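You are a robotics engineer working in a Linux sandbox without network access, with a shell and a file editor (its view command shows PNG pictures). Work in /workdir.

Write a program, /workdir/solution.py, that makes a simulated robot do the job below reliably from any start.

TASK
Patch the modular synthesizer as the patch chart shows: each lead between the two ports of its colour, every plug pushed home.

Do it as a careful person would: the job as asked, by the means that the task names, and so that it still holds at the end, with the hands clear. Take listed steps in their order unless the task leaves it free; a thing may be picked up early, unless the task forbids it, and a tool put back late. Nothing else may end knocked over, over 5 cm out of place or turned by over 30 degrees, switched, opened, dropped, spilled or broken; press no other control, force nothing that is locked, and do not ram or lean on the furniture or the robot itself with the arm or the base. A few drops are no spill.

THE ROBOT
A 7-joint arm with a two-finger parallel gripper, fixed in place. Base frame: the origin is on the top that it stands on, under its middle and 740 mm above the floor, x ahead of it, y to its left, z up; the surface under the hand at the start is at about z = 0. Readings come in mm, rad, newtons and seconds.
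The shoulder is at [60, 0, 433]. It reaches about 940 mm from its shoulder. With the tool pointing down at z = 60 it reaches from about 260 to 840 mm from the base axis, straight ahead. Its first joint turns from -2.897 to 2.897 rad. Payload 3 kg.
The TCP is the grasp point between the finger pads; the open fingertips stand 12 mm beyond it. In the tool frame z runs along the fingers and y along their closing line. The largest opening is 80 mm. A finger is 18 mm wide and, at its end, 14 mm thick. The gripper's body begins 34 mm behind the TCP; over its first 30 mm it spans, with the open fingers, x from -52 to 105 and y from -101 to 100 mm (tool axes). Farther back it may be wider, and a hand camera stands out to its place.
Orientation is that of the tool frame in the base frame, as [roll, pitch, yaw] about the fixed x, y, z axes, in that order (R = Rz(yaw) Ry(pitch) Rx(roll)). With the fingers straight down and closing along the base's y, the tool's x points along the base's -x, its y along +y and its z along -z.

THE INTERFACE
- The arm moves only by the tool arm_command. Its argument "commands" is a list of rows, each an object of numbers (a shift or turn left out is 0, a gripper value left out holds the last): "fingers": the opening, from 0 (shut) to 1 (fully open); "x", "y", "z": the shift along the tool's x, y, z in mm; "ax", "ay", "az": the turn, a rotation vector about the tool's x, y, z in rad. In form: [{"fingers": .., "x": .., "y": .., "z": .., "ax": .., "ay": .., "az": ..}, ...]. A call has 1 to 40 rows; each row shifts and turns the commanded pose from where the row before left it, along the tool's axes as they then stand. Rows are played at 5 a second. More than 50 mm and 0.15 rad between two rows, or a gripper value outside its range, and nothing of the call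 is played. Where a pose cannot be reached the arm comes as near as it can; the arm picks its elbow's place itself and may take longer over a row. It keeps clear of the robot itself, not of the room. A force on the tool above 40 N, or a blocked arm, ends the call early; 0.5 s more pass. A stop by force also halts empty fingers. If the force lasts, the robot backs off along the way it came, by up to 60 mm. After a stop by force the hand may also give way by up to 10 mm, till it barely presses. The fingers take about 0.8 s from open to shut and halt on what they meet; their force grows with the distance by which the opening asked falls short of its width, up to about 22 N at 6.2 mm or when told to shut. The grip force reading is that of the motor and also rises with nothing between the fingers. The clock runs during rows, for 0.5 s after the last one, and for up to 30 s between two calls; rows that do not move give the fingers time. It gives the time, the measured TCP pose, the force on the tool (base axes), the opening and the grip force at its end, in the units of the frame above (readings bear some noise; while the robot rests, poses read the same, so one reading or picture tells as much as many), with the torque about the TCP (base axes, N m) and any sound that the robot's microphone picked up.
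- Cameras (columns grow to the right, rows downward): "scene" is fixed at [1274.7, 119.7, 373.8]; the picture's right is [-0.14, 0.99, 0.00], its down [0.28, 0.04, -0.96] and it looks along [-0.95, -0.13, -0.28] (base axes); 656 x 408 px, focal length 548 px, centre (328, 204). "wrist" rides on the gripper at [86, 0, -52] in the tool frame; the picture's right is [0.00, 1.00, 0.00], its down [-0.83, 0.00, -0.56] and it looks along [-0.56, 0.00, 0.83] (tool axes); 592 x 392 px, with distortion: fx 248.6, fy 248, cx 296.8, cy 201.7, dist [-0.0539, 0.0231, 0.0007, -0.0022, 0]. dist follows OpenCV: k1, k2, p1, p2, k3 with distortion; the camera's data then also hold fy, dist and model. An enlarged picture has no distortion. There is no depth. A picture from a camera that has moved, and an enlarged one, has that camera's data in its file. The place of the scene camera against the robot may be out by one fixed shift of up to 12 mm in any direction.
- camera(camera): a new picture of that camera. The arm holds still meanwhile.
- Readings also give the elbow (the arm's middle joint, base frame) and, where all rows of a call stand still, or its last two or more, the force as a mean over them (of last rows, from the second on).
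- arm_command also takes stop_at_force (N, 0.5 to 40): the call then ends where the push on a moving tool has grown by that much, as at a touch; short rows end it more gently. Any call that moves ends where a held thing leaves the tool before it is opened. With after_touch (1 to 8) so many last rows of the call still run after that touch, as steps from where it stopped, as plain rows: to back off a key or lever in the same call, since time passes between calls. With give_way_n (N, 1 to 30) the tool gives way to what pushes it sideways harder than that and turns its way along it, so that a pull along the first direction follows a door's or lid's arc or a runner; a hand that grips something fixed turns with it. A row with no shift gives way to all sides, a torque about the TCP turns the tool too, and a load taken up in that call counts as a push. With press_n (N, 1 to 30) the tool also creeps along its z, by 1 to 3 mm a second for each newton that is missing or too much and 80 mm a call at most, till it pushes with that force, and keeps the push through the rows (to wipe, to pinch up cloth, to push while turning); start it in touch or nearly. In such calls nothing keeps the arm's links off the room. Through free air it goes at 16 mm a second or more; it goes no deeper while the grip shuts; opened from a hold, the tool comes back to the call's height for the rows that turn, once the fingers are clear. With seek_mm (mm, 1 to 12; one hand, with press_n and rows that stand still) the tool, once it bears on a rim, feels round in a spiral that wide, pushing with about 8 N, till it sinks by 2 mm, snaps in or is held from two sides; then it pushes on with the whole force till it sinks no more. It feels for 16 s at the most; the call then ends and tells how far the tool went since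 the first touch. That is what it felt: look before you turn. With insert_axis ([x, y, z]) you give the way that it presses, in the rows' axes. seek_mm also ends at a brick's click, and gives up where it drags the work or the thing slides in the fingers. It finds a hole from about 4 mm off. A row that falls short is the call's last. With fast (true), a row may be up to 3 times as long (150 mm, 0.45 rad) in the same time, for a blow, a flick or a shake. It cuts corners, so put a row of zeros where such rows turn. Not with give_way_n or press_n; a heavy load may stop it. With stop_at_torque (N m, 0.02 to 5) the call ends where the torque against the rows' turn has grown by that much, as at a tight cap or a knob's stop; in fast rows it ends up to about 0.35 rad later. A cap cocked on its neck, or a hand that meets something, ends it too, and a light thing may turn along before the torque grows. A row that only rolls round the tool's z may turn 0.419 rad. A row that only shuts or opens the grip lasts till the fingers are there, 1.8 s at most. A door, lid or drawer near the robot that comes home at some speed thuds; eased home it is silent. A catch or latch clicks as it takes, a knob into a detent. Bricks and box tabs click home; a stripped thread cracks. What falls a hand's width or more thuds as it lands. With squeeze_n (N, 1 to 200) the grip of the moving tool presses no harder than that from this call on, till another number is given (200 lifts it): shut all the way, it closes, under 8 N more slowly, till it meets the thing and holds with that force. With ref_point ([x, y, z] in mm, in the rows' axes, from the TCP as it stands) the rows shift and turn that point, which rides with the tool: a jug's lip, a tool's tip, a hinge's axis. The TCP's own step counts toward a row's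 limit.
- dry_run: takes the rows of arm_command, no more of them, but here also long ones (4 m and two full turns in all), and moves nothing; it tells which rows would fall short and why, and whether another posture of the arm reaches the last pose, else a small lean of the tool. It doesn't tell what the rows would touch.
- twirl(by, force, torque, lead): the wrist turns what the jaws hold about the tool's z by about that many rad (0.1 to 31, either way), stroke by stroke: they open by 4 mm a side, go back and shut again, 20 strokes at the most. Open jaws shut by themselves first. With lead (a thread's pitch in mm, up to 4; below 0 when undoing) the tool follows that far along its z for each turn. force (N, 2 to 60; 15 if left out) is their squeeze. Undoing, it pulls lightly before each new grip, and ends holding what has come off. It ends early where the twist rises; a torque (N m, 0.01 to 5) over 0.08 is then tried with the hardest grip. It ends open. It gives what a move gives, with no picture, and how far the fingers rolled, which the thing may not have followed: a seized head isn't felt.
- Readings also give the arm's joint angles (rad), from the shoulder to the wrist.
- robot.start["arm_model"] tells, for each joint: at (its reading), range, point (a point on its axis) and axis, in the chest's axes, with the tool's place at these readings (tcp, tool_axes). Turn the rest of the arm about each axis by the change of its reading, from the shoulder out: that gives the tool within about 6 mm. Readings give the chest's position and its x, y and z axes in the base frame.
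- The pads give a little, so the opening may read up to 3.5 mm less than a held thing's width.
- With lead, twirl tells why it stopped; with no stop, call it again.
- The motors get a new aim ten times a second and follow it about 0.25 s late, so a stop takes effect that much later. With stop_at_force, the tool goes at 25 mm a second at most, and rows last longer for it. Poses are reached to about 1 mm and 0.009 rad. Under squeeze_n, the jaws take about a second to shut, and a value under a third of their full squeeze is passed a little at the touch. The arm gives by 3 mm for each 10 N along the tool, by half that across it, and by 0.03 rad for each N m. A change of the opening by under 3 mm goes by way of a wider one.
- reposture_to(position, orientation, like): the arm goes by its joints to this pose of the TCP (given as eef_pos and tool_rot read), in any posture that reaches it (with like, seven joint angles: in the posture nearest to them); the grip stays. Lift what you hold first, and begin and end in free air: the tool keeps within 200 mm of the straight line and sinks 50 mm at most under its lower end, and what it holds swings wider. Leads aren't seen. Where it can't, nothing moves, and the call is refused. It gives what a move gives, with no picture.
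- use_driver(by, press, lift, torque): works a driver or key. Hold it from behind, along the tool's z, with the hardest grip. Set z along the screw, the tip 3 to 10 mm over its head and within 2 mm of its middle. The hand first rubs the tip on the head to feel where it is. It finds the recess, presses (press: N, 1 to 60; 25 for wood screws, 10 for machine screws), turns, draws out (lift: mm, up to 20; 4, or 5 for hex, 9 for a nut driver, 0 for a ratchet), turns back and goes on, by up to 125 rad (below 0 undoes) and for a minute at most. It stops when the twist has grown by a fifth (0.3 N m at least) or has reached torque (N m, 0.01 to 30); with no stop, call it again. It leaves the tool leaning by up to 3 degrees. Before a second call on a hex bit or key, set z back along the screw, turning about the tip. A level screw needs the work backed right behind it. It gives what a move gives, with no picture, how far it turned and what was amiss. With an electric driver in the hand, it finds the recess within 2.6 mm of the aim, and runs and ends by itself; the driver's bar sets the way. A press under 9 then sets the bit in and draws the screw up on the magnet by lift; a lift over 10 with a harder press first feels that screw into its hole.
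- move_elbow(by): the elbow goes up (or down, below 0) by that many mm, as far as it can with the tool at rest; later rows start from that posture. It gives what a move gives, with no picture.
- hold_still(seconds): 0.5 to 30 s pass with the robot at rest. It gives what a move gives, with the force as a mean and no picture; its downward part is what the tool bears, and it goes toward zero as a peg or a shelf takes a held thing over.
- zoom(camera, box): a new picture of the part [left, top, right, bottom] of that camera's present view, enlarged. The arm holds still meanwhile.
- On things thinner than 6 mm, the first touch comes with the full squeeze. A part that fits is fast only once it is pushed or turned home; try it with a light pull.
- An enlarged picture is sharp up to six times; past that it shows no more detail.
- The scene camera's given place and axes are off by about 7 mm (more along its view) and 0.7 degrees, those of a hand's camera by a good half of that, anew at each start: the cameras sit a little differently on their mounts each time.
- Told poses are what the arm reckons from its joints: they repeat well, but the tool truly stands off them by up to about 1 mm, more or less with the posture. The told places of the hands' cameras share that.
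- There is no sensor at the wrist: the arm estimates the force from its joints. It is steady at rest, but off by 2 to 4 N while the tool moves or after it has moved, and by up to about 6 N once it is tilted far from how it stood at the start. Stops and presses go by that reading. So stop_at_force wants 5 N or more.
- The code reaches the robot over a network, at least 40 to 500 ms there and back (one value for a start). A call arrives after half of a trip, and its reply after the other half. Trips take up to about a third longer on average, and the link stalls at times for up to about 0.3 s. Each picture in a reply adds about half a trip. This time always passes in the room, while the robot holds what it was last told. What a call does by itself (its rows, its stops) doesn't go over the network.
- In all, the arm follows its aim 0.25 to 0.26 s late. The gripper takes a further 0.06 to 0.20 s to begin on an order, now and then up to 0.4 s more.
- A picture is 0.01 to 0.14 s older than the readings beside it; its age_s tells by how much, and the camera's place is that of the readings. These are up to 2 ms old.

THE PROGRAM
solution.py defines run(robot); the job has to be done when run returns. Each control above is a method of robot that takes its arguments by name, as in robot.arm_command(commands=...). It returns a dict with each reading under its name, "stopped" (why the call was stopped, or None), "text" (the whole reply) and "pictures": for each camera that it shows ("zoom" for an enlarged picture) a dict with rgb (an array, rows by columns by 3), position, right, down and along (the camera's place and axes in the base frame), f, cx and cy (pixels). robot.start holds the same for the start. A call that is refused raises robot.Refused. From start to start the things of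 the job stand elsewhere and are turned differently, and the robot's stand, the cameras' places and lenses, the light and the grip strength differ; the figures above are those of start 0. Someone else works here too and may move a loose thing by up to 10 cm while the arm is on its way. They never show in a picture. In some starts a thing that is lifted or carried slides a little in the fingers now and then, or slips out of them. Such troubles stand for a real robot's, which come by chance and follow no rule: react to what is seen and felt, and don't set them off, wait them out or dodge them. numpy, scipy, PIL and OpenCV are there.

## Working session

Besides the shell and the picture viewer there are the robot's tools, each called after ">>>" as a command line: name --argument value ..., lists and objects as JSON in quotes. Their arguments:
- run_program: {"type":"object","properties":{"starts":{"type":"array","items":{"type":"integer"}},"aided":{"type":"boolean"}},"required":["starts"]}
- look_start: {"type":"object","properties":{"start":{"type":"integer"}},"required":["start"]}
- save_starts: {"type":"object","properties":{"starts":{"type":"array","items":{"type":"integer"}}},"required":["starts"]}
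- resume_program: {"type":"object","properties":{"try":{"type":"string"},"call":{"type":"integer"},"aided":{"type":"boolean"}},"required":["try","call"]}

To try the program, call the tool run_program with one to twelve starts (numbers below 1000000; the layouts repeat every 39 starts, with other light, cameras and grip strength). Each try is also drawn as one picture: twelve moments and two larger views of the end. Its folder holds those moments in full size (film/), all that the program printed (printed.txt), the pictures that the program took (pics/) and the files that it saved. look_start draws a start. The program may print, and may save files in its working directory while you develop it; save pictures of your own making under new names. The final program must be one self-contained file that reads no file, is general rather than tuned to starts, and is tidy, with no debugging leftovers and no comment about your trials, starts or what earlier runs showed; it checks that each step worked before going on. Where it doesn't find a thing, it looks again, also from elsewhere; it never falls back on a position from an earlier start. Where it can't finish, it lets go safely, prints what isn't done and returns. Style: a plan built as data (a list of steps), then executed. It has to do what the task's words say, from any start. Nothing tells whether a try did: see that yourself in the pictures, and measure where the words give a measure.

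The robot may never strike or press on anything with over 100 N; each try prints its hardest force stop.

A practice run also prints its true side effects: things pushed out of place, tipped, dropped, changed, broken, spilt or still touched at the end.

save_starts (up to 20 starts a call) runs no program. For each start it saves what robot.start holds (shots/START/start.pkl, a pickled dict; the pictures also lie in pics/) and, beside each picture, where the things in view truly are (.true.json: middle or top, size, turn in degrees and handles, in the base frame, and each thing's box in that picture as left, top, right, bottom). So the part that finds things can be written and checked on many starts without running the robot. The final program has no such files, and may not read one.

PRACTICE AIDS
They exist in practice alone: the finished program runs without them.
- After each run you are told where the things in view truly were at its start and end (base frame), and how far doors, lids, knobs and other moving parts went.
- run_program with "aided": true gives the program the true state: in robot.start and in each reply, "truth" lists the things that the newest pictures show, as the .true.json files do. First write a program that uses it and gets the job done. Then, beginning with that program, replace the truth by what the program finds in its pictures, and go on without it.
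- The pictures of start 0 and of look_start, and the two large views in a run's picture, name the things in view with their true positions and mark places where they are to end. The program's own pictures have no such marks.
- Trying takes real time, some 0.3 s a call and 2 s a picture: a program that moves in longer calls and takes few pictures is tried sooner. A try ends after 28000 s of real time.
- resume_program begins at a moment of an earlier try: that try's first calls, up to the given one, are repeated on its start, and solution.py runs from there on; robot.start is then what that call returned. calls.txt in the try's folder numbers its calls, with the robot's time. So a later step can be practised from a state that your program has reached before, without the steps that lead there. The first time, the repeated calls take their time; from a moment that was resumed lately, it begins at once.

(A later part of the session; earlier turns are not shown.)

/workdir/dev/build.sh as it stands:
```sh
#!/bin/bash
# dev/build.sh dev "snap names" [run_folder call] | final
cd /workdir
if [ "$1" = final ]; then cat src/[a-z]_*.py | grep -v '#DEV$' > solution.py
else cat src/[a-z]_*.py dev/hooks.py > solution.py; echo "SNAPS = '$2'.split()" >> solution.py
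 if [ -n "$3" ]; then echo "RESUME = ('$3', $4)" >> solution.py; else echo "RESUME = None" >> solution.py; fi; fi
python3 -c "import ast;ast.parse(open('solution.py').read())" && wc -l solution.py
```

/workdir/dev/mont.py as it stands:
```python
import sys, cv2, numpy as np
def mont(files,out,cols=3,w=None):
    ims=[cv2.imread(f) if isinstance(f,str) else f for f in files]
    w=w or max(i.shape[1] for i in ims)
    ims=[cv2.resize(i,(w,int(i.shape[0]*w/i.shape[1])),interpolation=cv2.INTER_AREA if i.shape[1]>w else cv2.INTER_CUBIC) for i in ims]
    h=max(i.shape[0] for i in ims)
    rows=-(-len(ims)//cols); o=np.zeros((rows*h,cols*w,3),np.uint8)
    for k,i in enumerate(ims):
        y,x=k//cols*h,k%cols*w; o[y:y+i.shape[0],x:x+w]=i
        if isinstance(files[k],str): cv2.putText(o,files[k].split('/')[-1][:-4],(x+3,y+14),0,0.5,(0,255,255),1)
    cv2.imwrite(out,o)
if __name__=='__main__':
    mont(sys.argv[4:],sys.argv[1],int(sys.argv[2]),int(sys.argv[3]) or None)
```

```bash
cd /workdir; sed -n 291,600p src/f_job.py
```

```text
        raise Setback(f"the {colour} plug stands where it can't be reached")

    def swing_over(self, path, rest, room):
        """Go to the path's hub with a lead hanging from the fingers; higher up, if the robot finds no way for it."""
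        arm, higher = self.arm, HUB_HEIGHT + 80
        if arm.prepare(path, rest, room):
            return True
        if np.isfinite(arm.strain([arm.pose.at_height(higher)], room)):
            arm.move(arm.pose.at_height(higher))
        return arm.prepare([path[0].at_height(higher)] + path, rest, room)

    def put_back(self, route, room, carried):
        """Take a plug that is still in the fingers back to where it lay; a free lead goes back above the others."""
        arm = self.arm
        arm.fingers(0)
        if arm.opening < 2:
            return
        if carried and route.lift:
            arm.skim([pose.at_height(ABOVE_LEADS + 20) for pose in (arm.pose, *arm.back_from_here(route.carry[1:]))])
            arm.move(route.carry[0], step=25)
        elif carried:
            arm.skim(arm.back_from_here(route.carry))
        way_down = [route.grip.hand.shifted(UP * 4)] + (route.lift or route.carry[:1])
        if route.lift and arm.pose.at[2] > ABOVE_LEADS + 30 and not self.swing_over(route.lift[::-1], [], room) and carried:
            way_down = [route.carry[2].shifted(-UP * 90)] + route.carry[2::-1]
        way_down = arm.back_from_here(way_down)
        if len(way_down) > 2:
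            arm.move(*way_down[:-2], step=25)
        arm.feel(*way_down[-2:], force=10)

    def bring(self, colour, jack, route, room):
        """Carry the gripped plug to the jack and insert it, or else put it back."""
        arm, carried = self.arm, False
        try:
            if route.lift:
                arm.move(*route.lift, step=30)
                if not self.swing_over(route.carry + route.leaving[:1], route.leaving[1:], room):
                    raise Setback("the way to the jack is out of reach")
            carried = True
            arm.move(*route.carry[:-3], step=20)
            snapshot(self, "carry")  #DEV
            arm.skim(route.carry[-3:])
            self.insert(colour, jack, route, room)
        except Setback as setback:  #DEV
            trace("TROUBLE", setback)  #DEV
            snapshot(self, "setback")  #DEV
            self.put_back(route, room, carried)  #DEV
            raise  #DEV
        except Setback:
            self.put_back(route, room, carried)
            raise

    def clear_jack(self, colour, port):
        """Move other leads off the jack, backwards and forwards by turns; every third time, let them be."""
        jack = self.jack(port)
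        for other, cable in self.cables.items():
            if other != colour and (distances(cable, [jack + UP * 3, jack + UP * 10]).min(1) < 9).sum() > 1:
                self.clearings[port] += 1
                if self.clearings[port] % 3 and self.move_off(other, jack, backwards=self.clearings[port] % 3 == 1 + port.row):
                    raise Setback(f"the {other} lead lay over the jack")

    def fetch(self, colour, port, plugs, silhouettes):
        """Plan a route for one of the loose plugs and follow it into the jack; with no route, lay the lead anew."""
        arm, jack = self.arm, self.jack(port)
        (partner,), room, cable = set(self.patch[colour]) - {port}, self.room(but=colour), self.cables[colour]
        grips = [grip for plug in plugs for grip in grips_for(plug, cable, room, [other for other in plugs if other is not plug])]
        grips = [grip for grip in grips if grip.cost < 16 + 6 * self.shifts[colour] and self.fumbles[colour] < 2]
        route = Planner(arm.linkage, room, jack, self.jack(partner), partner in self.filled, self.failed[port]).best_route(grips)
        if route is None:
            self.fumbles[colour] = 0
            self.shifts[colour] += 1
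            self.lay_anew(colour, plugs)
            raise Setback(f"no {colour} plug lay where it could be taken")
        self.failed[port].append(route)
        ahead = (route.descent, route.lift) if route.lift else (route.descent + route.carry + route.leaving[:1], route.leaving[1:])
        if not arm.prepare(*ahead, room):
            raise Setback("the way to the plug is out of reach")
        self.fumbles[colour] += 1
        self.pick(colour, route.grip, route.descent, silhouettes)
        self.fumbles[colour] = self.pushes[port] = 0
        self.bring(colour, jack, route, room)
        if route.lift:
            self.whereabouts[colour] = jack + unit((route.carry[2].at - route.side * 55 - jack) * [1, 1, 0]) * 150

    def plug_in(self, colour, port):
        arm, known, self.inspected = self.arm, set(self.filled), False
        plugs, silhouettes = self.search(colour, port)
        if port in self.filled:
            return
        if known - set(self.filled):
            raise Setback("a plug has come out again")
        snaps = arm.snaps
        if self.stands_in(port):
            self.push_home(colour, port, silhouettes)
        else:
            self.clear_jack(colour, port)
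            self.fetch(colour, port, plugs, silhouettes)
        if arm.snaps == snaps:
            self.standing[port] = 2
            raise Setback(f"the {colour} plug went in without a snap")
        arm.lean_down(2, 2, 0, 0, -4)  # the snap may come just short of the stop
        self.filled[port], self.standing[port] = arm.pops, np.inf
        self.failed[port].pop()
        snapshot(self, "in")  #DEV
        self.withdraw()
        snapshot(self, "done")  #DEV

    def move_off(self, colour, jack, backwards):
        """Take a patched lead up and back or else forwards, and lay any other anew; tells whether the hand found a way to it."""
        cable, tops = self.cables[colour], [anchor + UP * BODY_LENGTH for anchor in self.anchors(colour)]
        if len(tops) < 2:
            return self.lay_anew(colour, [])
        x, y, _ = self.panel.local(np.mean(tops, axis=0))
        wish = self.panel.place([x, y + 70, 110] if backwards else [x, -100, 20])
        return self.shift(colour, cable, jack, [(top, lengths_along(cable, top)) for top in tops], wish)

    def lay_anew(self, colour, plugs):
        """Take a lead by its free end to a clear place on the mat; tells whether the hand found a way to it."""
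        cable, end, tops = self.cables[colour], self.loose_end(colour), [anchor + UP * BODY_LENGTH for anchor in self.anchors(colour)]
        tethers = [(top, lengths_along(cable, top)) for top in tops]
        if plugs:
            plug = plugs[self.shifts[colour] % len(plugs)]
            spine = plug.front - np.outer(np.arange(-4, BODY_LENGTH + 12, 4), plug.axis)
            cable, end = np.vstack([spine[3:], cable[distances(cable, spine).min(1) > 8]]), middle_of(plug)
            tethers = [(top, CABLE_LENGTH + BODY_LENGTH - BARREL_LENGTH / 2 - lengths_along(cable, end)) for top in tops]
        return self.shift(colour, cable, end, tethers, clear_place(self.room(but=colour), *tops or [end]))

    def shift(self, colour, cable, spot, tethers, wish):
        """Pinch the cable near the spot, but not where that has just failed, and move it towards `wish`."""
        arm, room = self.arm, self.room(but=colour)
        for descent, path in shifts_for(cable, spot, tethers, wish, room, self.misses[colour]):
            if arm.prepare(descent, path + [eased(path[-1].at_height(ABOVE_LEADS))], room):
                trace("shift", colour, self.panel.local(descent[-1].at), self.panel.local(path[-1].at), "swing %.1f" % swing_between(descent[-1], path[-1]))  #DEV
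                arm.move(*descent[1:-1], opening=OPENING)
                arm.feel(before(descent[-1], 28), descent[-1].shifted(-UP), force=8, step=10)
                arm.fingers(0)
                trace("pinch", arm.opening)  #DEV
                snapshot(self, "pinch")  #DEV
                self.misses[colour].append(descent[-1].at)
                if arm.opening > 1:
                    arm.feel(*path, force=7)
                    self.whereabouts[colour], self.misses[colour] = arm.pose.at, []
                return True
        self.misses[colour] = []
        return False

    def shed_cable(self, attempt, start, room):
        """Give a cable that has caught on the fingers some slack, and step aside from it: each time another way."""
        arm = self.arm
        pull = arm.pose.at - start.at
        slack = arm.pose.shifted(-pull * min(25 / (np.linalg.norm(pull) + 1e-6), 1))
        away, across = level(azimuth(-slack.axes[:, 2])), slack.axes[:, 1]
        steps = [slack.shifted(by) for by in (UP * 45, away * 45, across * 25 + UP * 15, UP * 15 - across * 25)]
        steps = [step for step in steps if np.isfinite(room.crowding_along([slack, step]))] or [slack]
        arm.feel(slack, steps[attempt % len(steps)], force=8)

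    def withdraw(self):
        """Let go and rise to a hub. A light pull would drag the synthesizer, so the hand feels its way among the leads."""
        arm, room = self.arm, self.room()
        arm.fingers(OPENING - 5)
        for attempt in range(8):
            start = arm.pose
            if self.chart is None or start.at[2] > HUB_HEIGHT - 20:
                return
            cost, way = min(((cost + arm.strain(way, room), way) for cost, way in ways_out(start, room)), key=lambda item: item[0])
            trace("  withdraw", attempt, cost)  #DEV
            way = way if np.isfinite(cost) else [before(start, 20), before(start, 20).shifted(UP * 50)]
            with contextlib.suppress(Setback):
                if start.at[2] >= ABOVE_LEADS - 5 and arm.prepare([way[-1] if np.isfinite(cost) else hub_for(start)] * 2, [], room):
                    return
                if not arm.feel(*way[:3], force=max(6, 2 * attempt - 2)):
                    snapshot(self, "snag")  #DEV
                    self.shed_cable(attempt, start, room)
                elif np.isfinite(cost):
                    arm.move(way[-1], step=35)

    def inspect(self):
        """Look at every port from the front and from above. A plug that a second look leaves in doubt is to be pushed again."""
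        doubted = [port for port, pops in self.filled.items() if pops < 0]
        aside = 25 if doubted else 0
        self.take_stock(self.look_at_panel(*(((x + aside, y, z), swing, pitch) for x, y, z, swing, pitch in (
            (130, -130, 190, 0.3, 0.55), (45, -170, 160, 0, 0.75), (-45, -170, 160, 0, 0.75), (-130, -130, 190, -0.3, 0.55),
            (-60, -50, 270, 0, 0.1), (60, -50, 270, 0, 0.1)))))
        for port in [port for port, pops in self.filled.items() if pops < self.arm.pops]:
            self.filled[port] = -1
            if port in doubted:
                del self.filled[port]
                self.standing[port] = 0
        self.inspected = min(self.filled.values(), default=0) >= 0

    def is_done(self, step):
        if step.action == "plug_in":
            return step.arguments[1] in self.filled
        return self.inspected if step.action == "inspect" else bool(self.patch)


def build_plan(job):
    """A step for each plug: from right to left along the back row, so that no lead blocks a jack behind it.

    Of two jacks in the front row the one farther from the robot comes first, as the hand has to lean out beside it.
    """
    plan = []
    for colour, ports in sorted(job.patch.items(), key=lambda lead: max((port.row, port.column) for port in lead[1]), reverse=True):
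        ports = sorted(ports, key=lambda port: (port.row, port.column if port.row == BACK else np.linalg.norm(job.jack(port))), reverse=True)
        plan += [Step("plug_in", (colour, port)) for port in ports]
    return plan + [Step("inspect", ())]


def execute(job, plan, rounds):
    """Go on with the plan's first step that isn't done, or has come undone; gives the steps left undone.

    A step that has failed TRIES_PER_ROUND times waits for the next round, as the other steps may make room for it.
    """
    tries = Counter()
    while steps := [step for step in plan if not job.is_done(step) and tries[step] < rounds * TRIES_PER_ROUND]:
        step = min(steps, key=lambda step: tries[step] // TRIES_PER_ROUND)
        tries[step] += 1
        try:
            checkpoint(job, step)  #DEV
            getattr(job, step.action)(*step.arguments)
        except Setback as setback:
            trace("SETBACK", setback)  #DEV
            snapshot(job, "setback")  #DEV
            print(f"{step.action}: {setback}")
            job.withdraw()
    return [step for step in plan if not job.is_done(step)]


def run(robot):
    job = Job(robot)
    if execute(job, [Step("survey", ())], 1):
        print("Not done: no lead is patched, as the synthesizer or its chart couldn't be made out.")
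        return
    left = execute(job, build_plan(job), 3)
    for step in left:
        print("Not done:", step.action, *step.arguments)
    if not left:
        print("All the leads are patched.")
```

```bash
cd /workdir; cp -r src dev/src_v11; dev/build.sh dev "done setback snag aim pinch"; cat dev/odd.sh dev/sum.sh; ls runs | tail -30; grep -n STEP runs/031_start87/log.txt | head -20
```

```text
1929 solution.py
#!/bin/bash
# only the steps with something odd
/workdir/dev/sum.sh $1 5000 | sed 's/STOP stopped in row [0-9]*: the force on the tool changed by as much as was asked; the commanded pos*e*/STOP/g; s/\[[-0-9., ]*\] left \[[-0-9. ]*\]//g; s/{refused [^}]*}/{ref}/g' | grep '{\|p22\|p11-' | cut -c1-${2:-420}
#!/bin/bash
# compact log: dev/sum.sh RUN_startN [width]
grep -v '  cand\|  move\|^read\|^adjust\|^match\|^follow\|  prepare\|^chart\|  reposture\|^  rise\|  withdraw\|^rises\|^held\|^pick\|^grip\|^  File\|^    \|^Traceback\|^$\|^ \[\|^snap.*\(aim\|done\|grip\)' /workdir/runs/$1/log.txt | python3 -c "
import sys,re
out=''
for l in sys.stdin:
    l=l.strip()
    if l.startswith('STEP'): w=l.split(); out+='\n'+(w[2][0].upper()+w[3] if w[1]=='plug_in' else w[1])+' t%s c%s:'%(w[-3].split('.')[0],w[-1]); continue
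    if l.startswith('route s'): w=l.split(); l='s%s l%s c%s h%s'%(w[2],w[6],w[8],l.split()[-1].strip('.]'))
    elif l.startswith('press'):
        m=re.search(r'touch: \[(.*?)\]',l); l='p%s%s%s(%s)'%(l.split()[1],'S' if 'sank' in l else 'F' if 'limit' in l else '-','!' if 'snap' in l else '',m.group(1).split(',')[-1].strip() if m else '')
    elif l.startswith('seek'): l='off'+re.sub(r'(\.\d)\d',r'\1',re.sub(r' +',' ',l[5:l.index(']')+1]))
    elif l.startswith('snap'): l='[s%s]'%l.split()[1]
    else: l='{'+re.sub(r' +',' ',l.replace('; the commanded pose is now the measured one',''))[:170]+'}'
    out+=' '+l
print(out)" | cut -c1-${2:-700}
029_start41
029_start43
029_start44
029_start45
029_start48
029_start49
029_start52
029_start58
029_start66
029_start89
030_start89
031_start126
031_start127
031_start128
031_start40
031_start82
031_start87
031_start88
031_start97
032_start121
032_start136
032_start165
032_start166
032_start167
032_start17
032_start18
032_start204
032_start205
032_start22
032_start23
1:STEP survey 0.0 call 0
32:STEP plug_in purple 5B 25.9 call 23
76:STEP plug_in purple 3B 97.1 call 53
113:STEP plug_in orange 4B 154.2 call 78
167:STEP plug_in orange 5F 241.8 call 109
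210:STEP plug_in orange 5F 286.9 call 130
286:STEP plug_in orange 5F 331.3 call 156
351:STEP plug_in orange 5F 352.0 call 168
422:STEP plug_in orange 5F 390.4 call 187
509:STEP plug_in orange 5F 444.2 call 214
```

>>> resume_program --try "031_start87" --call 109 --aided true

```text
start 87: the program ran to its end; ended at 360 s after 48 calls; force stops 0; side effects: none; picture: runs/033_start87/film.png
truly, at the start (base frame, mm): red patch lead middle [561.0, -165.0, 14.0]; red plug middle [538.0, -84.0, 17.0], turned 1.0 degrees; red plug middle [582.0, -84.0, 17.0], turned 1.0 degrees; yellow patch lead middle [297.0, -168.0, 14.0]; yellow plug middle [274.0, -88.0, 17.0], turned 1.0 degrees; yellow plug middle [318.0, -87.0, 17.0], turned 1.0 degrees; green patch lead middle [649.0, -164.0, 14.0]; green plug middle [626.0, -83.0, 17.0], turned 1.0 degrees; green plug middle [670.0, -83.0, 17.0], turned 1.0 degrees; blue patch lead middle [385.0, -167.0, 14.0]; blue plug middle [362.0, -87.0, 17.0], turned 1.0 degrees; blue plug middle [406.0, -86.0, 17.0], turned 1.0 degrees; orange patch lead middle [737.0, -162.0, 14.0]; orange plug middle [714.0, -82.0, 17.0], turned 1.0 degrees; orange plug middle [758.0, -82.0, 17.0], turned 1.0 degrees; purple patch lead middle [473.0, -166.0, 14.0]
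truly, at the end (base frame, mm): red patch lead middle [561.0, -165.0, 14.0]; red plug middle [538.0, -84.0, 17.0], turned 1.0 degrees; red plug middle [582.0, -84.0, 17.0], turned 0.0 degrees; yellow patch lead middle [297.0, -168.0, 14.0]; yellow plug middle [274.0, -88.0, 17.0], turned 0.0 degrees; yellow plug middle [318.0, -87.0, 17.0], turned 1.0 degrees; green patch lead middle [649.0, -164.0, 14.0]; green plug middle [624.0, -84.0, 17.0], turned 1.0 degrees; green plug middle [670.0, -83.0, 17.0], turned 1.0 degrees; blue patch lead middle [385.0, -167.0, 14.0]; blue plug middle [362.0, -87.0, 17.0], turned 0.0 degrees; blue plug middle [406.0, -86.0, 17.0], turned 1.0 degrees; orange patch lead middle [609.0, -20.0, 118.0]; orange plug middle [597.0, 20.0, 68.0], turned -42.0 degrees; orange plug middle [653.0, -17.0, 68.0], turned 173.0 degrees; purple patch lead middle [596.0, 52.0, 104.0]
plug_in: no orange plug lay where it could be taken
```

```bash
cd /workdir; dev/sum.sh 033_start87 900; ls runs/033_start87; python3 dev/mont.py view/m.png 3 520 runs/033_start87/s*.png
```

```text
 {resumed from /workdir/runs/031_start87/state0109.pkl 0.55}
O5F t241 c109: {route none 0 0} {shift orange [ 86.69 -69.55 37.09] [ 75.22 -125.84 -13.28] swing -0.7} {pinch 3.2} [s1] {SETBACK no orange plug lay where it could be taken} [s2]
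O5F t294 c131: s48 l-160 c3.8 h28 p11S!(-7.3) off[ 0.9 -2.2 -3.0] {RuntimeError: resumed step is over} {real time 733.362}
calls.txt
film
film.png
log.txt
pics
printed.txt
s01_pinch.png
s02_setback.png
s03_aim.png
s04_done.png
solution.py
start.pkl
state0109.pkl
state0131.pkl
```

View /workdir/view/m.png

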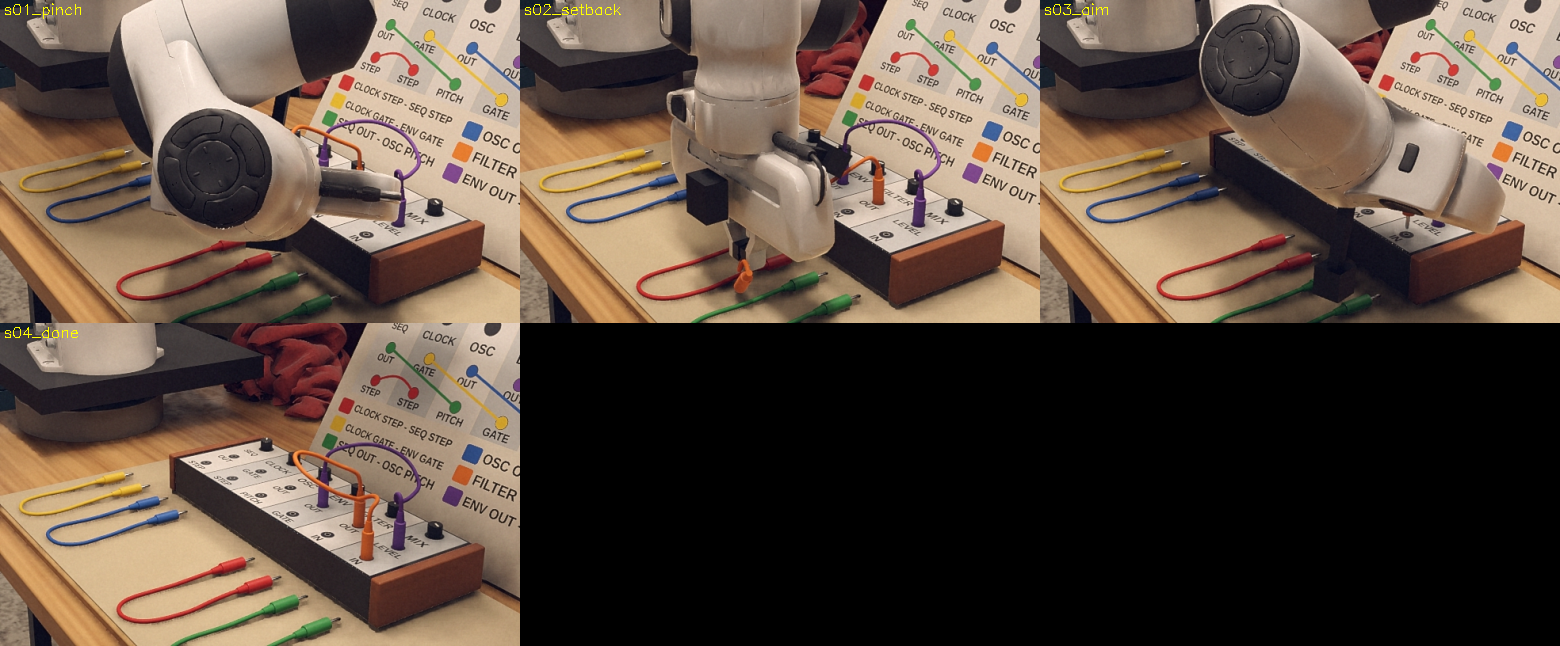

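>>> run_program --starts '[24,25,26,29,30,31,160,243,244,206,175,199]'

```text
start 24: the program ran to its end; ended at 994 s after 383 calls; force stops 0; side effects: none; picture: runs/034_start24/film.png
truly, at the start (base frame, mm): red patch lead middle [406.0, 120.0, 14.0]; red plug middle [429.0, 39.0, 17.0], turned -179.0 degrees; red plug middle [385.0, 38.0, 17.0], turned -179.0 degrees; yellow patch lead middle [669.0, 125.0, 14.0]; yellow plug middle [693.0, 45.0, 17.0], turned -179.0 degrees; yellow plug middle [649.0, 44.0, 17.0], turned -179.0 degrees; green patch lead middle [318.0, 118.0, 14.0]; green plug middle [341.0, 37.0, 17.0], turned -179.0 degrees; green plug middle [297.0, 36.0, 17.0], turned -179.0 degrees; blue patch lead middle [582.0, 123.0, 14.0]; blue plug middle [605.0, 43.0, 17.0], turned -179.0 degrees; blue plug middle [561.0, 42.0, 17.0], turned -179.0 degrees; orange patch lead middle [229.0, 115.0, 14.0]; orange plug middle [253.0, 35.0, 17.0], turned -179.0 degrees; orange plug middle [209.0, 34.0, 17.0], turned -179.0 degrees; purple patch lead middle [493.0, 121.0, 14.0]
truly, at the end (base frame, mm): red patch lead middle [552.0, -47.0, 140.0]; red plug middle [535.0, -25.0, 68.0], turned 18.0 degrees; red plug middle [590.0, -24.0, 68.0], turned -101.0 degrees; yellow patch lead middle [473.0, -54.0, 140.0]; yellow plug middle [425.0, -27.0, 68.0], turned -31.0 degrees; yellow plug middle [536.0, -63.0, 68.0], turned -153.0 degrees; green patch lead middle [536.0, -33.0, 141.0]; green plug middle [591.0, -62.0, 68.0], turned -143.0 degrees; green plug middle [480.0, -26.0, 68.0], turned 163.0 degrees; blue patch lead middle [418.0, -52.0, 141.0]; blue plug middle [370.0, -28.0, 68.0], turned -32.0 degrees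; blue plug middle [481.0, -64.0, 68.0], turned -159.0 degrees; orange patch lead middle [346.0, -36.0, 146.0]; orange plug middle [371.0, -66.0, 68.0], turned -157.0 degrees; orange plug middle [315.0, -29.0, 68.0], turned 160.0 degrees; purple patch lead middle [355.0, -53.0, 90.0]
All the leads are patched.

start 25: the program ran to its end; ended at 1075 s after 452 calls; force stops 0; side effects: none; picture: runs/034_start25/film.png
truly, at the start (base frame, mm): red patch lead middle [456.0, 64.0, 14.0]; red plug middle [480.0, -16.0, 17.0], turned -178.0 degrees; red plug middle [436.0, -17.0, 17.0], turned -178.0 degrees; yellow patch lead middle [719.0, 72.0, 14.0]; yellow plug middle [744.0, -8.0, 17.0], turned -178.0 degrees; yellow plug middle [700.0, -10.0, 17.0], turned -178.0 degrees; green patch lead middle [368.0, 61.0, 14.0]; green plug middle [392.0, -19.0, 17.0], turned -178.0 degrees; green plug middle [348.0, -20.0, 17.0], turned -178.0 degrees; blue patch lead middle [632.0, 69.0, 14.0]; blue plug middle [656.0, -11.0, 17.0], turned -178.0 degrees; blue plug middle [612.0, -12.0, 17.0], turned -178.0 degrees; orange patch lead middle [280.0, 59.0, 14.0]; orange plug middle [304.0, -21.0, 17.0], turned -178.0 degrees; orange plug middle [260.0, -22.0, 17.0], turned -178.0 degrees; purple patch lead middle [543.0, 66.0, 14.0]
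truly, at the end (base frame, mm): red patch lead middle [607.0, -97.0, 141.0]; red plug middle [641.0, -77.0, 68.0], turned -84.0 degrees; red plug middle [586.0, -79.0, 68.0], turned -114.0 degrees; yellow patch lead middle [525.0, -104.0, 142.0]; yellow plug middle [476.0, -82.0, 68.0], turned -43.0 degrees; yellow plug middle [587.0, -117.0, 68.0], turned -146.0 degrees; green patch lead middle [587.0, -88.0, 141.0]; green plug middle [643.0, -115.0, 68.0], turned -149.0 degrees; green plug middle [531.0, -81.0, 68.0], turned -175.0 degrees; blue patch lead middle [470.0, -104.0, 142.0]; blue plug middle [422.0, -84.0, 68.0], turned -51.0 degrees; blue plug middle [532.0, -119.0, 68.0], turned -143.0 degrees; orange patch lead middle [395.0, -92.0, 145.0]; orange plug middle [423.0, -122.0, 68.0], turned -145.0 degrees; orange plug middle [366.0, -85.0, 68.0], turned -179.0 degrees; purple patch lead middle [412.0, -139.0, 106.0]
plug_in: the purple plug has slid too far in the fingers
plug_in: no purple plug lay where it could be taken
All the leads are patched.

start 26: the program ran to its end; ended at 1004 s after 385 calls; force stops 0; side effects: none; picture: runs/034_start26/film.png
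truly, at the start (base frame, mm): red patch lead middle [451.0, 102.0, 14.0]; red plug middle [473.0, 21.0, 17.0], turned 180.0 degrees; red plug middle [429.0, 21.0, 17.0], turned -180.0 degrees; yellow patch lead middle [715.0, 101.0, 14.0]; yellow plug middle [737.0, 21.0, 17.0], turned 180.0 degrees; yellow plug middle [693.0, 21.0, 17.0], turned -180.0 degrees; green patch lead middle [364.0, 102.0, 14.0]; green plug middle [385.0, 21.0, 17.0], turned 180.0 degrees; green plug middle [341.0, 21.0, 17.0], turned -180.0 degrees; blue patch lead middle [627.0, 101.0, 14.0]; blue plug middle [649.0, 21.0, 17.0], turned 180.0 degrees; blue plug middle [605.0, 21.0, 17.0], turned -180.0 degrees; orange patch lead middle [275.0, 101.0, 14.0]; orange plug middle [297.0, 21.0, 17.0], turned 180.0 degrees; orange plug middle [253.0, 21.0, 17.0], turned -180.0 degrees; purple patch lead middle [539.0, 101.0, 14.0]
truly, at the end (base frame, mm): red patch lead middle [596.0, -56.0, 144.0]; red plug middle [633.0, -45.0, 68.0], turned -103.0 degrees; red plug middle [578.0, -46.0, 68.0], turned -153.0 degrees; yellow patch lead middle [515.0, -72.0, 141.0]; yellow plug middle [468.0, -45.0, 69.0], turned -30.0 degrees; yellow plug middle [577.0, -83.0, 68.0], turned -160.0 degrees; green patch lead middle [581.0, -50.0, 140.0]; green plug middle [633.0, -83.0, 68.0], turned -157.0 degrees; green plug middle [523.0, -45.0, 68.0], turned 178.0 degrees; blue patch lead middle [460.0, -68.0, 142.0]; blue plug middle [413.0, -45.0, 68.0], turned -42.0 degrees; blue plug middle [522.0, -83.0, 68.0], turned -149.0 degrees; orange patch lead middle [386.0, -53.0, 146.0]; orange plug middle [413.0, -83.0, 68.0], turned -144.0 degrees; orange plug middle [357.0, -45.0, 68.0], turned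 170.0 degrees; purple patch lead middle [401.0, -76.0, 85.0]
All the leads are patched.

start 29: the program ran to its end; ended at 1080 s after 454 calls; force stops 0; side effects: none; picture: runs/034_start29/film.png
truly, at the start (base frame, mm): red patch lead middle [445.0, 58.0, 14.0]; red plug middle [467.0, -23.0, 17.0], turned -179.0 degrees; red plug middle [423.0, -23.0, 17.0], turned -179.0 degrees; yellow patch lead middle [708.0, 61.0, 14.0]; yellow plug middle [731.0, -20.0, 17.0], turned -179.0 degrees; yellow plug middle [687.0, -20.0, 17.0], turned -179.0 degrees; green patch lead middle [357.0, 57.0, 14.0]; green plug middle [379.0, -24.0, 17.0], turned -179.0 degrees; green plug middle [335.0, -24.0, 17.0], turned -179.0 degrees; blue patch lead middle [620.0, 60.0, 14.0]; blue plug middle [643.0, -21.0, 17.0], turned -179.0 degrees; blue plug middle [599.0, -21.0, 17.0], turned -179.0 degrees; orange patch lead middle [268.0, 55.0, 14.0]; orange plug middle [291.0, -25.0, 17.0], turned -179.0 degrees; orange plug middle [247.0, -25.0, 17.0], turned -179.0 degrees; purple patch lead middle [532.0, 59.0, 14.0]
truly, at the end (base frame, mm): red patch lead middle [590.0, -105.0, 141.0]; red plug middle [628.0, -87.0, 69.0], turned -90.0 degrees; red plug middle [573.0, -88.0, 68.0], turned -140.0 degrees; yellow patch lead middle [519.0, -95.0, 142.0]; yellow plug middle [573.0, -126.0, 68.0], turned -146.0 degrees; yellow plug middle [463.0, -89.0, 68.0], turned 161.0 degrees; green patch lead middle [576.0, -94.0, 142.0]; green plug middle [628.0, -125.0, 68.0], turned -153.0 degrees; green plug middle [518.0, -88.0, 68.0], turned 170.0 degrees; blue patch lead middle [456.0, -112.0, 142.0]; blue plug middle [408.0, -90.0, 68.0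], turned -39.0 degrees; blue plug middle [518.0, -126.0, 68.0], turned -145.0 degrees; orange patch lead middle [381.0, -100.0, 146.0]; orange plug middle [408.0, -128.0, 68.0], turned -149.0 degrees; orange plug middle [353.0, -90.0, 68.0], turned 163.0 degrees; purple patch lead middle [396.0, -123.0, 102.0]
survey: too few jacks show
survey: too few jacks show
All the leads are patched.

start 30: the program ran to its end; ended at 917 s after 404 calls; force stops 0; side effects: none; picture: runs/034_start30/film.png
truly, at the start (base frame, mm): red patch lead middle [176.0, 462.0, 14.0]; red plug middle [249.0, 420.0, 16.0], turned -135.0 degrees; red plug middle [218.0, 389.0, 16.0], turned -135.0 degrees; yellow patch lead middle [363.0, 648.0, 14.0]; yellow plug middle [436.0, 607.0, 16.0], turned -135.0 degrees; yellow plug middle [405.0, 576.0, 16.0], turned -135.0 degrees; green patch lead middle [115.0, 400.0, 14.0]; green plug middle [187.0, 358.0, 16.0], turned -135.0 degrees; green plug middle [156.0, 327.0, 16.0], turned -135.0 degrees; blue patch lead middle [301.0, 586.0, 14.0]; blue plug middle [374.0, 544.0, 16.0], turned -135.0 degrees; blue plug middle [342.0, 513.0, 16.0], turned -135.0 degrees; orange patch lead middle [52.0, 337.0, 14.0]; orange plug middle [125.0, 296.0, 16.0], turned -135.0 degrees; orange plug middle [94.0, 264.0, 16.0], turned -135.0 degrees; purple patch lead middle [239.0, 523.0, 14.0]
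truly, at the end (base frame, mm): red patch lead middle [378.0, 468.0, 147.0]; red plug middle [409.0, 486.0, 68.0], turned -62.0 degrees; red plug middle [370.0, 447.0, 68.0], turned -114.0 degrees; yellow patch lead middle [342.0, 390.0, 143.0]; yellow plug middle [397.0, 420.0, 68.0], turned -55.0 degrees; yellow plug middle [292.0, 369.0, 68.0], turned -123.0 degrees; green patch lead middle [382.0, 423.0, 142.0]; green plug middle [331.0, 408.0, 68.0], turned 11.0 degrees; green plug middle [436.0, 459.0, 68.0], turned -80.0 degrees; blue patch lead middle [304.0, 347.0, 142.0]; blue plug middle [253.0, 331.0, 68.0], turned 8.0 degrees; blue plug middle [358.0, 381.0, 68.0], turned -91.0 degrees; orange patch lead middle [240.0, 302.0, 146.0]; orange plug middle [280.0, 304.0, 68.0], turned -93.0 degrees; orange plug middle [214.0, 292.0, 68.0], turned -115.0 degrees; purple patch lead middle [297.0, 287.0, 85.0]
plug_in: something lay in the hand's way to the orange plug
All the leads are patched.

start 31: the program ran to its end; ended at 1167 s after 502 calls; force stops 0; side effects: none; picture: runs/034_start31/film.png
truly, at the start (base frame, mm): red patch lead middle [457.0, 121.0, 14.0]; red plug middle [478.0, 40.0, 17.0], turned 179.0 degrees; red plug middle [434.0, 40.0, 17.0], turned 179.0 degrees; yellow patch lead middle [721.0, 117.0, 14.0]; yellow plug middle [742.0, 37.0, 17.0], turned 179.0 degrees; yellow plug middle [698.0, 37.0, 17.0], turned 179.0 degrees; green patch lead middle [370.0, 122.0, 14.0]; green plug middle [390.0, 41.0, 17.0], turned 179.0 degrees; green plug middle [346.0, 41.0, 17.0], turned 179.0 degrees; blue patch lead middle [633.0, 119.0, 14.0]; blue plug middle [654.0, 38.0, 17.0], turned 179.0 degrees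; blue plug middle [610.0, 38.0, 17.0], turned 179.0 degrees; orange patch lead middle [281.0, 122.0, 14.0]; orange plug middle [302.0, 42.0, 17.0], turned 179.0 degrees; orange plug middle [258.0, 42.0, 17.0], turned 179.0 degrees; purple patch lead middle [545.0, 119.0, 14.0]
truly, at the end (base frame, mm): red patch lead middle [601.0, -42.0, 142.0]; red plug middle [637.0, -28.0, 68.0], turned -103.0 degrees; red plug middle [582.0, -28.0, 68.0], turned -122.0 degrees; yellow patch lead middle [519.0, -52.0, 141.0]; yellow plug middle [472.0, -26.0, 68.0], turned -44.0 degrees; yellow plug middle [582.0, -66.0, 68.0], turned -146.0 degrees; green patch lead middle [584.0, -33.0, 141.0]; green plug middle [637.0, -66.0, 68.0], turned -135.0 degrees; green plug middle [527.0, -27.0, 68.0], turned 179.0 degrees; blue patch lead middle [463.0, -59.0, 139.0]; blue plug middle [417.0, -26.0, 68.0], turned -33.0 degrees; blue plug middle [527.0, -65.0, 68.0], turned -144.0 degrees; orange patch lead middle [402.0, -12.0, 84.0]; orange plug middle [417.0, -64.0, 68.0], turned -154.0 degrees; orange plug middle [362.0, -25.0, 68.0], turned 180.0 degrees; purple patch lead middle [410.0, -42.0, 83.0]
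plug_in: no purple plug lay where it could be taken
plug_in: the purple lead lay over the jack
plug_in: the purple lead lay over the jack
plug_in: the blue plug went in without a snap
plug_in: the blue plug went in without a snap
All the leads are patched.

start 160: the program ran to its end; ended at 1138 s after 444 calls; force stops 0; side effects: none; picture: runs/034_start160/film.png
truly, at the start (base frame, mm): red patch lead middle [547.0, -68.0, 14.0]; red plug middle [527.0, 13.0, 17.0], turned -1.0 degrees; red plug middle [571.0, 12.0, 17.0], turned -1.0 degrees; yellow patch lead middle [283.0, -62.0, 14.0]; yellow plug middle [263.0, 19.0, 17.0], turned -1.0 degrees; yellow plug middle [307.0, 18.0, 17.0], turned -1.0 degrees; green patch lead middle [635.0, -70.0, 14.0]; green plug middle [615.0, 11.0, 17.0], turned -1.0 degrees; green plug middle [659.0, 10.0, 17.0], turned -1.0 degrees; blue patch lead middle [371.0, -64.0, 14.0]; blue plug middle [351.0, 17.0, 17.0], turned -1.0 degrees; blue plug middle [395.0, 16.0, 17.0], turned -1.0 degrees; orange patch lead middle [723.0, -71.0, 14.0]; orange plug middle [703.0, 10.0, 17.0], turned -1.0 degrees; orange plug middle [747.0, 9.0, 17.0], turned -1.0 degrees; purple patch lead middle [459.0, -66.0, 14.0]
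truly, at the end (base frame, mm): red patch lead middle [397.0, 76.0, 144.0]; red plug middle [424.0, 81.0, 68.0], turned 130.0 degrees; red plug middle [369.0, 83.0, 68.0], turned 72.0 degrees; yellow patch lead middle [489.0, 113.0, 140.0]; yellow plug middle [534.0, 79.0, 68.0], turned -174.0 degrees; yellow plug middle [425.0, 119.0, 68.0], turned 94.0 degrees; green patch lead middle [422.0, 88.0, 141.0]; green plug middle [370.0, 121.0, 68.0], turned 32.0 degrees; green plug middle [479.0, 80.0, 68.0], turned -12.0 degrees; blue patch lead middle [545.0, 111.0, 138.0]; blue plug middle [589.0, 78.0, 68.0], turned 180.0 degrees; blue plug middle [480.0, 118.0, 68.0], turned 37.0 degrees; orange patch lead middle [616.0, 86.0, 146.0]; orange plug middle [590.0, 116.0, 68.0], turned 38.0 degrees; orange plug middle [644.0, 77.0, 69.0], turned -15.0 degrees; purple patch lead middle [605.0, 106.0, 89.0]
plug_in: the red plug has slid too far in the fingers
All the leads are patched.

start 243: the program ran to its end; ended at 1143 s after 424 calls; force stops 0; side effects: none; picture: runs/034_start243/film.png
truly, at the start (base frame, mm): red patch lead middle [561.0, -165.0, 14.0]; red plug middle [538.0, -84.0, 17.0], turned 1.0 degrees; red plug middle [582.0, -84.0, 17.0], turned 1.0 degrees; yellow patch lead middle [297.0, -168.0, 14.0]; yellow plug middle [274.0, -88.0, 17.0], turned 1.0 degrees; yellow plug middle [318.0, -87.0, 17.0], turned 1.0 degrees; green patch lead middle [649.0, -164.0, 14.0]; green plug middle [626.0, -83.0, 17.0], turned 1.0 degrees; green plug middle [670.0, -83.0, 17.0], turned 1.0 degrees; blue patch lead middle [385.0, -167.0, 14.0]; blue plug middle [362.0, -87.0, 17.0], turned 1.0 degrees; blue plug middle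 [406.0, -86.0, 17.0], turned 1.0 degrees; orange patch lead middle [737.0, -162.0, 14.0]; orange plug middle [714.0, -82.0, 17.0], turned 1.0 degrees; orange plug middle [758.0, -82.0, 17.0], turned 1.0 degrees; purple patch lead middle [473.0, -166.0, 14.0]
truly, at the end (base frame, mm): red patch lead middle [432.0, -44.0, 119.0]; red plug middle [378.0, -21.0, 68.0], turned 108.0 degrees; red plug middle [433.0, -20.0, 68.0], turned 100.0 degrees; yellow patch lead middle [496.0, 18.0, 138.0]; yellow plug middle [543.0, -18.0, 68.0], turned -166.0 degrees; yellow plug middle [432.0, 18.0, 68.0], turned 110.0 degrees; green patch lead middle [439.0, 9.0, 141.0]; green plug middle [377.0, 18.0, 68.0], turned 132.0 degrees; green plug middle [488.0, -19.0, 68.0], turned 15.0 degrees; blue patch lead middle [552.0, 14.0, 139.0]; blue plug middle [487.0, 19.0, 68.0], turned 134.0 degrees; blue plug middle [598.0, -18.0, 68.0], turned 14.0 degrees; orange patch lead middle [636.0, 13.0, 143.0]; orange plug middle [597.0, 20.0, 68.0], turned 134.0 degrees; orange plug middle [653.0, -17.0, 68.0], turned 13.0 degrees; purple patch lead middle [593.0, 43.0, 135.0]
plug_in: the red plug has slid too far in the fingers
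All the leads are patched.

start 244: the program ran to its end; ended at 1182 s after 488 calls; force stops 0; side effects: none; picture: runs/034_start244/film.png
truly, at the start (base frame, mm): red patch lead middle [544.0, -55.0, 14.0]; red plug middle [522.0, 26.0, 17.0], turned 0.0 degrees; red plug middle [566.0, 26.0, 17.0], turned 0.0 degrees; yellow patch lead middle [280.0, -54.0, 14.0]; yellow plug middle [258.0, 26.0, 17.0], turned 0.0 degrees; yellow plug middle [302.0, 26.0, 17.0], turned 0.0 degrees; green patch lead middle [632.0, -55.0, 14.0]; green plug middle [610.0, 26.0, 17.0], turned 0.0 degrees; green plug middle [654.0, 26.0, 17.0], turned 0.0 degrees; blue patch lead middle [368.0, -55.0, 14.0]; blue plug middle [346.0, 26.0, 17.0], turned 0.0 degrees; blue plug middle [390.0, 26.0, 17.0], turned 0.0 degrees; orange patch lead middle [720.0, -55.0, 14.0]; orange plug middle [698.0, 26.0, 17.0], turned 0.0 degrees; orange plug middle [742.0, 25.0, 17.0], turned 0.0 degrees; purple patch lead middle [456.0, -55.0, 14.0]
truly, at the end (base frame, mm): red patch lead middle [396.0, 120.0, 127.0]; red plug middle [364.0, 93.0, 68.0], turned -151.0 degrees; red plug middle [418.0, 92.0, 68.0], turned -113.0 degrees; yellow patch lead middle [466.0, 132.0, 134.0]; yellow plug middle [528.0, 92.0, 68.0], turned -171.0 degrees; yellow plug middle [419.0, 130.0, 68.0], turned 22.0 degrees; green patch lead middle [414.0, 92.0, 139.0]; green plug middle [364.0, 131.0, 68.0], turned 26.0 degrees; green plug middle [473.0, 92.0, 68.0], turned -39.0 degrees; blue patch lead middle [537.0, 118.0, 141.0]; blue plug middle [583.0, 92.0, 68.0], turned 168.0 degrees; blue plug middle [474.0, 130.0, 68.0], turned 44.0 degrees; orange patch lead middle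 [613.0, 103.0, 146.0]; orange plug middle [583.0, 130.0, 68.0], turned 35.0 degrees; orange plug middle [639.0, 92.0, 68.0], turned -2.0 degrees; purple patch lead middle [598.0, 124.0, 104.0]
plug_in: the way to the jack is out of reach
plug_in: the way to the jack is out of reach
All the leads are patched.

start 206: the program ran to its end; ended at 1488 s after 561 calls; force stops 0; side effects: none; picture: runs/034_start206/film.png
truly, at the start (base frame, mm): red patch lead middle [552.0, -68.0, 14.0]; red plug middle [531.0, 14.0, 17.0], turned 0.0 degrees; red plug middle [575.0, 13.0, 17.0], turned 0.0 degrees; yellow patch lead middle [289.0, -66.0, 14.0]; yellow plug middle [267.0, 15.0, 17.0], turned 0.0 degrees; yellow plug middle [311.0, 15.0, 17.0], turned 0.0 degrees; green patch lead middle [640.0, -68.0, 14.0]; green plug middle [619.0, 13.0, 17.0], turned 0.0 degrees; green plug middle [663.0, 13.0, 17.0], turned 0.0 degrees; blue patch lead middle [376.0, -66.0, 14.0]; blue plug middle [355.0, 15.0, 17.0], turned 0.0 degrees; blue plug middle [399.0, 14.0, 17.0], turned 0.0 degrees; orange patch lead middle [729.0, -68.0, 14.0]; orange plug middle [707.0, 13.0, 17.0], turned 0.0 degrees; orange plug middle [751.0, 13.0, 17.0], turned 0.0 degrees; purple patch lead middle [465.0, -67.0, 14.0]
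truly, at the end (base frame, mm): red patch lead middle [396.0, 74.0, 146.0]; red plug middle [427.0, 81.0, 69.0], turned 15.0 degrees; red plug middle [372.0, 81.0, 68.0], turned 171.0 degrees; yellow patch lead middle [499.0, 115.0, 126.0]; yellow plug middle [537.0, 80.0, 68.0], turned 54.0 degrees; yellow plug middle [427.0, 118.0, 68.0], turned -15.0 degrees; green patch lead middle [418.0, 89.0, 87.0]; green plug middle [372.0, 119.0, 68.0], turned -1.0 degrees; green plug middle [482.0, 80.0, 68.0], turned 169.0 degrees; blue patch lead middle [543.0, 104.0, 137.0]; blue plug middle [592.0, 80.0, 68.0], turned 23.0 degrees; blue plug middle [482.0, 118.0, 68.0], turned -12.0 degrees; orange patch lead middle [615.0, 85.0, 146.0]; orange plug middle [592.0, 118.0, 68.0], turned 12.0 degrees; orange plug middle [647.0, 79.0, 69.0], turned -25.0 degrees; purple patch lead middle [607.0, 115.0, 88.0]
plug_in: the way to the jack is out of reach
plug_in: the way to the jack is out of reach
plug_in: the red plug has slid too far in the fingers
plug_in: the way to the jack is out of reach
All the leads are patched.

start 175: the program ran to its end; ended at 951 s after 400 calls; force stops 0; side effects: none; picture: runs/034_start175/film.png
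truly, at the start (base frame, mm): red patch lead middle [546.0, -69.0, 14.0]; red plug middle [525.0, 13.0, 17.0], turned -1.0 degrees; red plug middle [569.0, 12.0, 17.0], turned -1.0 degrees; yellow patch lead middle [282.0, -65.0, 14.0]; yellow plug middle [261.0, 16.0, 17.0], turned -1.0 degrees; yellow plug middle [305.0, 16.0, 17.0], turned -1.0 degrees; green patch lead middle [634.0, -70.0, 14.0]; green plug middle [613.0, 11.0, 17.0], turned -1.0 degrees; green plug middle [657.0, 11.0, 17.0], turned -1.0 degrees; blue patch lead middle [370.0, -66.0, 14.0]; blue plug middle [349.0, 15.0, 17.0], turned -1.0 degrees; blue plug middle [393.0, 14.0, 17.0], turned -1.0 degrees; orange patch lead middle [722.0, -71.0, 14.0]; orange plug middle [701.0, 10.0, 17.0], turned -1.0 degrees; orange plug middle [745.0, 9.0, 17.0], turned -1.0 degrees; purple patch lead middle [458.0, -67.0, 14.0]
truly, at the end (base frame, mm): red patch lead middle [417.0, 74.0, 135.0]; red plug middle [367.0, 81.0, 68.0], turned 163.0 degrees; red plug middle [421.0, 80.0, 68.0], turned 132.0 degrees; yellow patch lead middle [472.0, 115.0, 137.0]; yellow plug middle [531.0, 79.0, 68.0], turned 168.0 degrees; yellow plug middle [422.0, 118.0, 68.0], turned 20.0 degrees; green patch lead middle [421.0, 89.0, 142.0]; green plug middle [367.0, 119.0, 68.0], turned 26.0 degrees; green plug middle [477.0, 80.0, 68.0], turned -17.0 degrees; blue patch lead middle [530.0, 93.0, 137.0]; blue plug middle [586.0, 78.0, 68.0], turned -6.0 degrees; blue plug middle [477.0, 117.0, 68.0], turned -21.0 degrees; orange patch lead middle [612.0, 85.0, 146.0]; orange plug middle [587.0, 116.0, 68.0], turned 27.0 degrees; orange plug middle [642.0, 77.0, 68.0], turned -23.0 degrees; purple patch lead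 middle [601.0, 107.0, 87.0]
All the leads are patched.

start 199: the program ran to its end; ended at 1167 s after 519 calls; force stops 0; side effects: none; picture: runs/034_start199/film.png
truly, at the start (base frame, mm): red patch lead middle [547.0, -68.0, 14.0]; red plug middle [527.0, 13.0, 17.0], turned -1.0 degrees; red plug middle [571.0, 12.0, 17.0], turned -1.0 degrees; yellow patch lead middle [283.0, -62.0, 14.0]; yellow plug middle [263.0, 19.0, 17.0], turned -1.0 degrees; yellow plug middle [307.0, 18.0, 17.0], turned -1.0 degrees; green patch lead middle [635.0, -70.0, 14.0]; green plug middle [615.0, 11.0, 17.0], turned -1.0 degrees; green plug middle [659.0, 10.0, 17.0], turned -1.0 degrees; blue patch lead middle [371.0, -64.0, 14.0]; blue plug middle [351.0, 17.0, 17.0], turned -1.0 degrees; blue plug middle [395.0, 16.0, 17.0], turned -1.0 degrees; orange patch lead middle [723.0, -71.0, 14.0]; orange plug middle [703.0, 10.0, 17.0], turned -1.0 degrees; orange plug middle [747.0, 9.0, 17.0], turned -1.0 degrees; purple patch lead middle [459.0, -66.0, 14.0]
truly, at the end (base frame, mm): red patch lead middle [398.0, 114.0, 116.0]; red plug middle [369.0, 83.0, 68.0], turned -105.0 degrees; red plug middle [424.0, 82.0, 68.0], turned -97.0 degrees; yellow patch lead middle [488.0, 107.0, 141.0]; yellow plug middle [534.0, 79.0, 68.0], turned -176.0 degrees; yellow plug middle [425.0, 120.0, 68.0], turned 38.0 degrees; green patch lead middle [418.0, 82.0, 139.0]; green plug middle [370.0, 121.0, 68.0], turned 30.0 degrees; green plug middle [479.0, 80.0, 68.0], turned -79.0 degrees; blue patch lead middle [546.0, 115.0, 135.0]; blue plug middle [589.0, 78.0, 68.0], turned -170.0 degrees; blue plug middle [480.0, 118.0, 68.0], turned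 36.0 degrees; orange patch lead middle [618.0, 84.0, 145.0]; orange plug middle [590.0, 116.0, 69.0], turned 32.0 degrees; orange plug middle [644.0, 77.0, 68.0], turned -11.0 degrees; purple patch lead middle [605.0, 113.0, 103.0]
plug_in: a pose is out of reach
plug_in: the way to the jack is out of reach
All the leads are patched.
```

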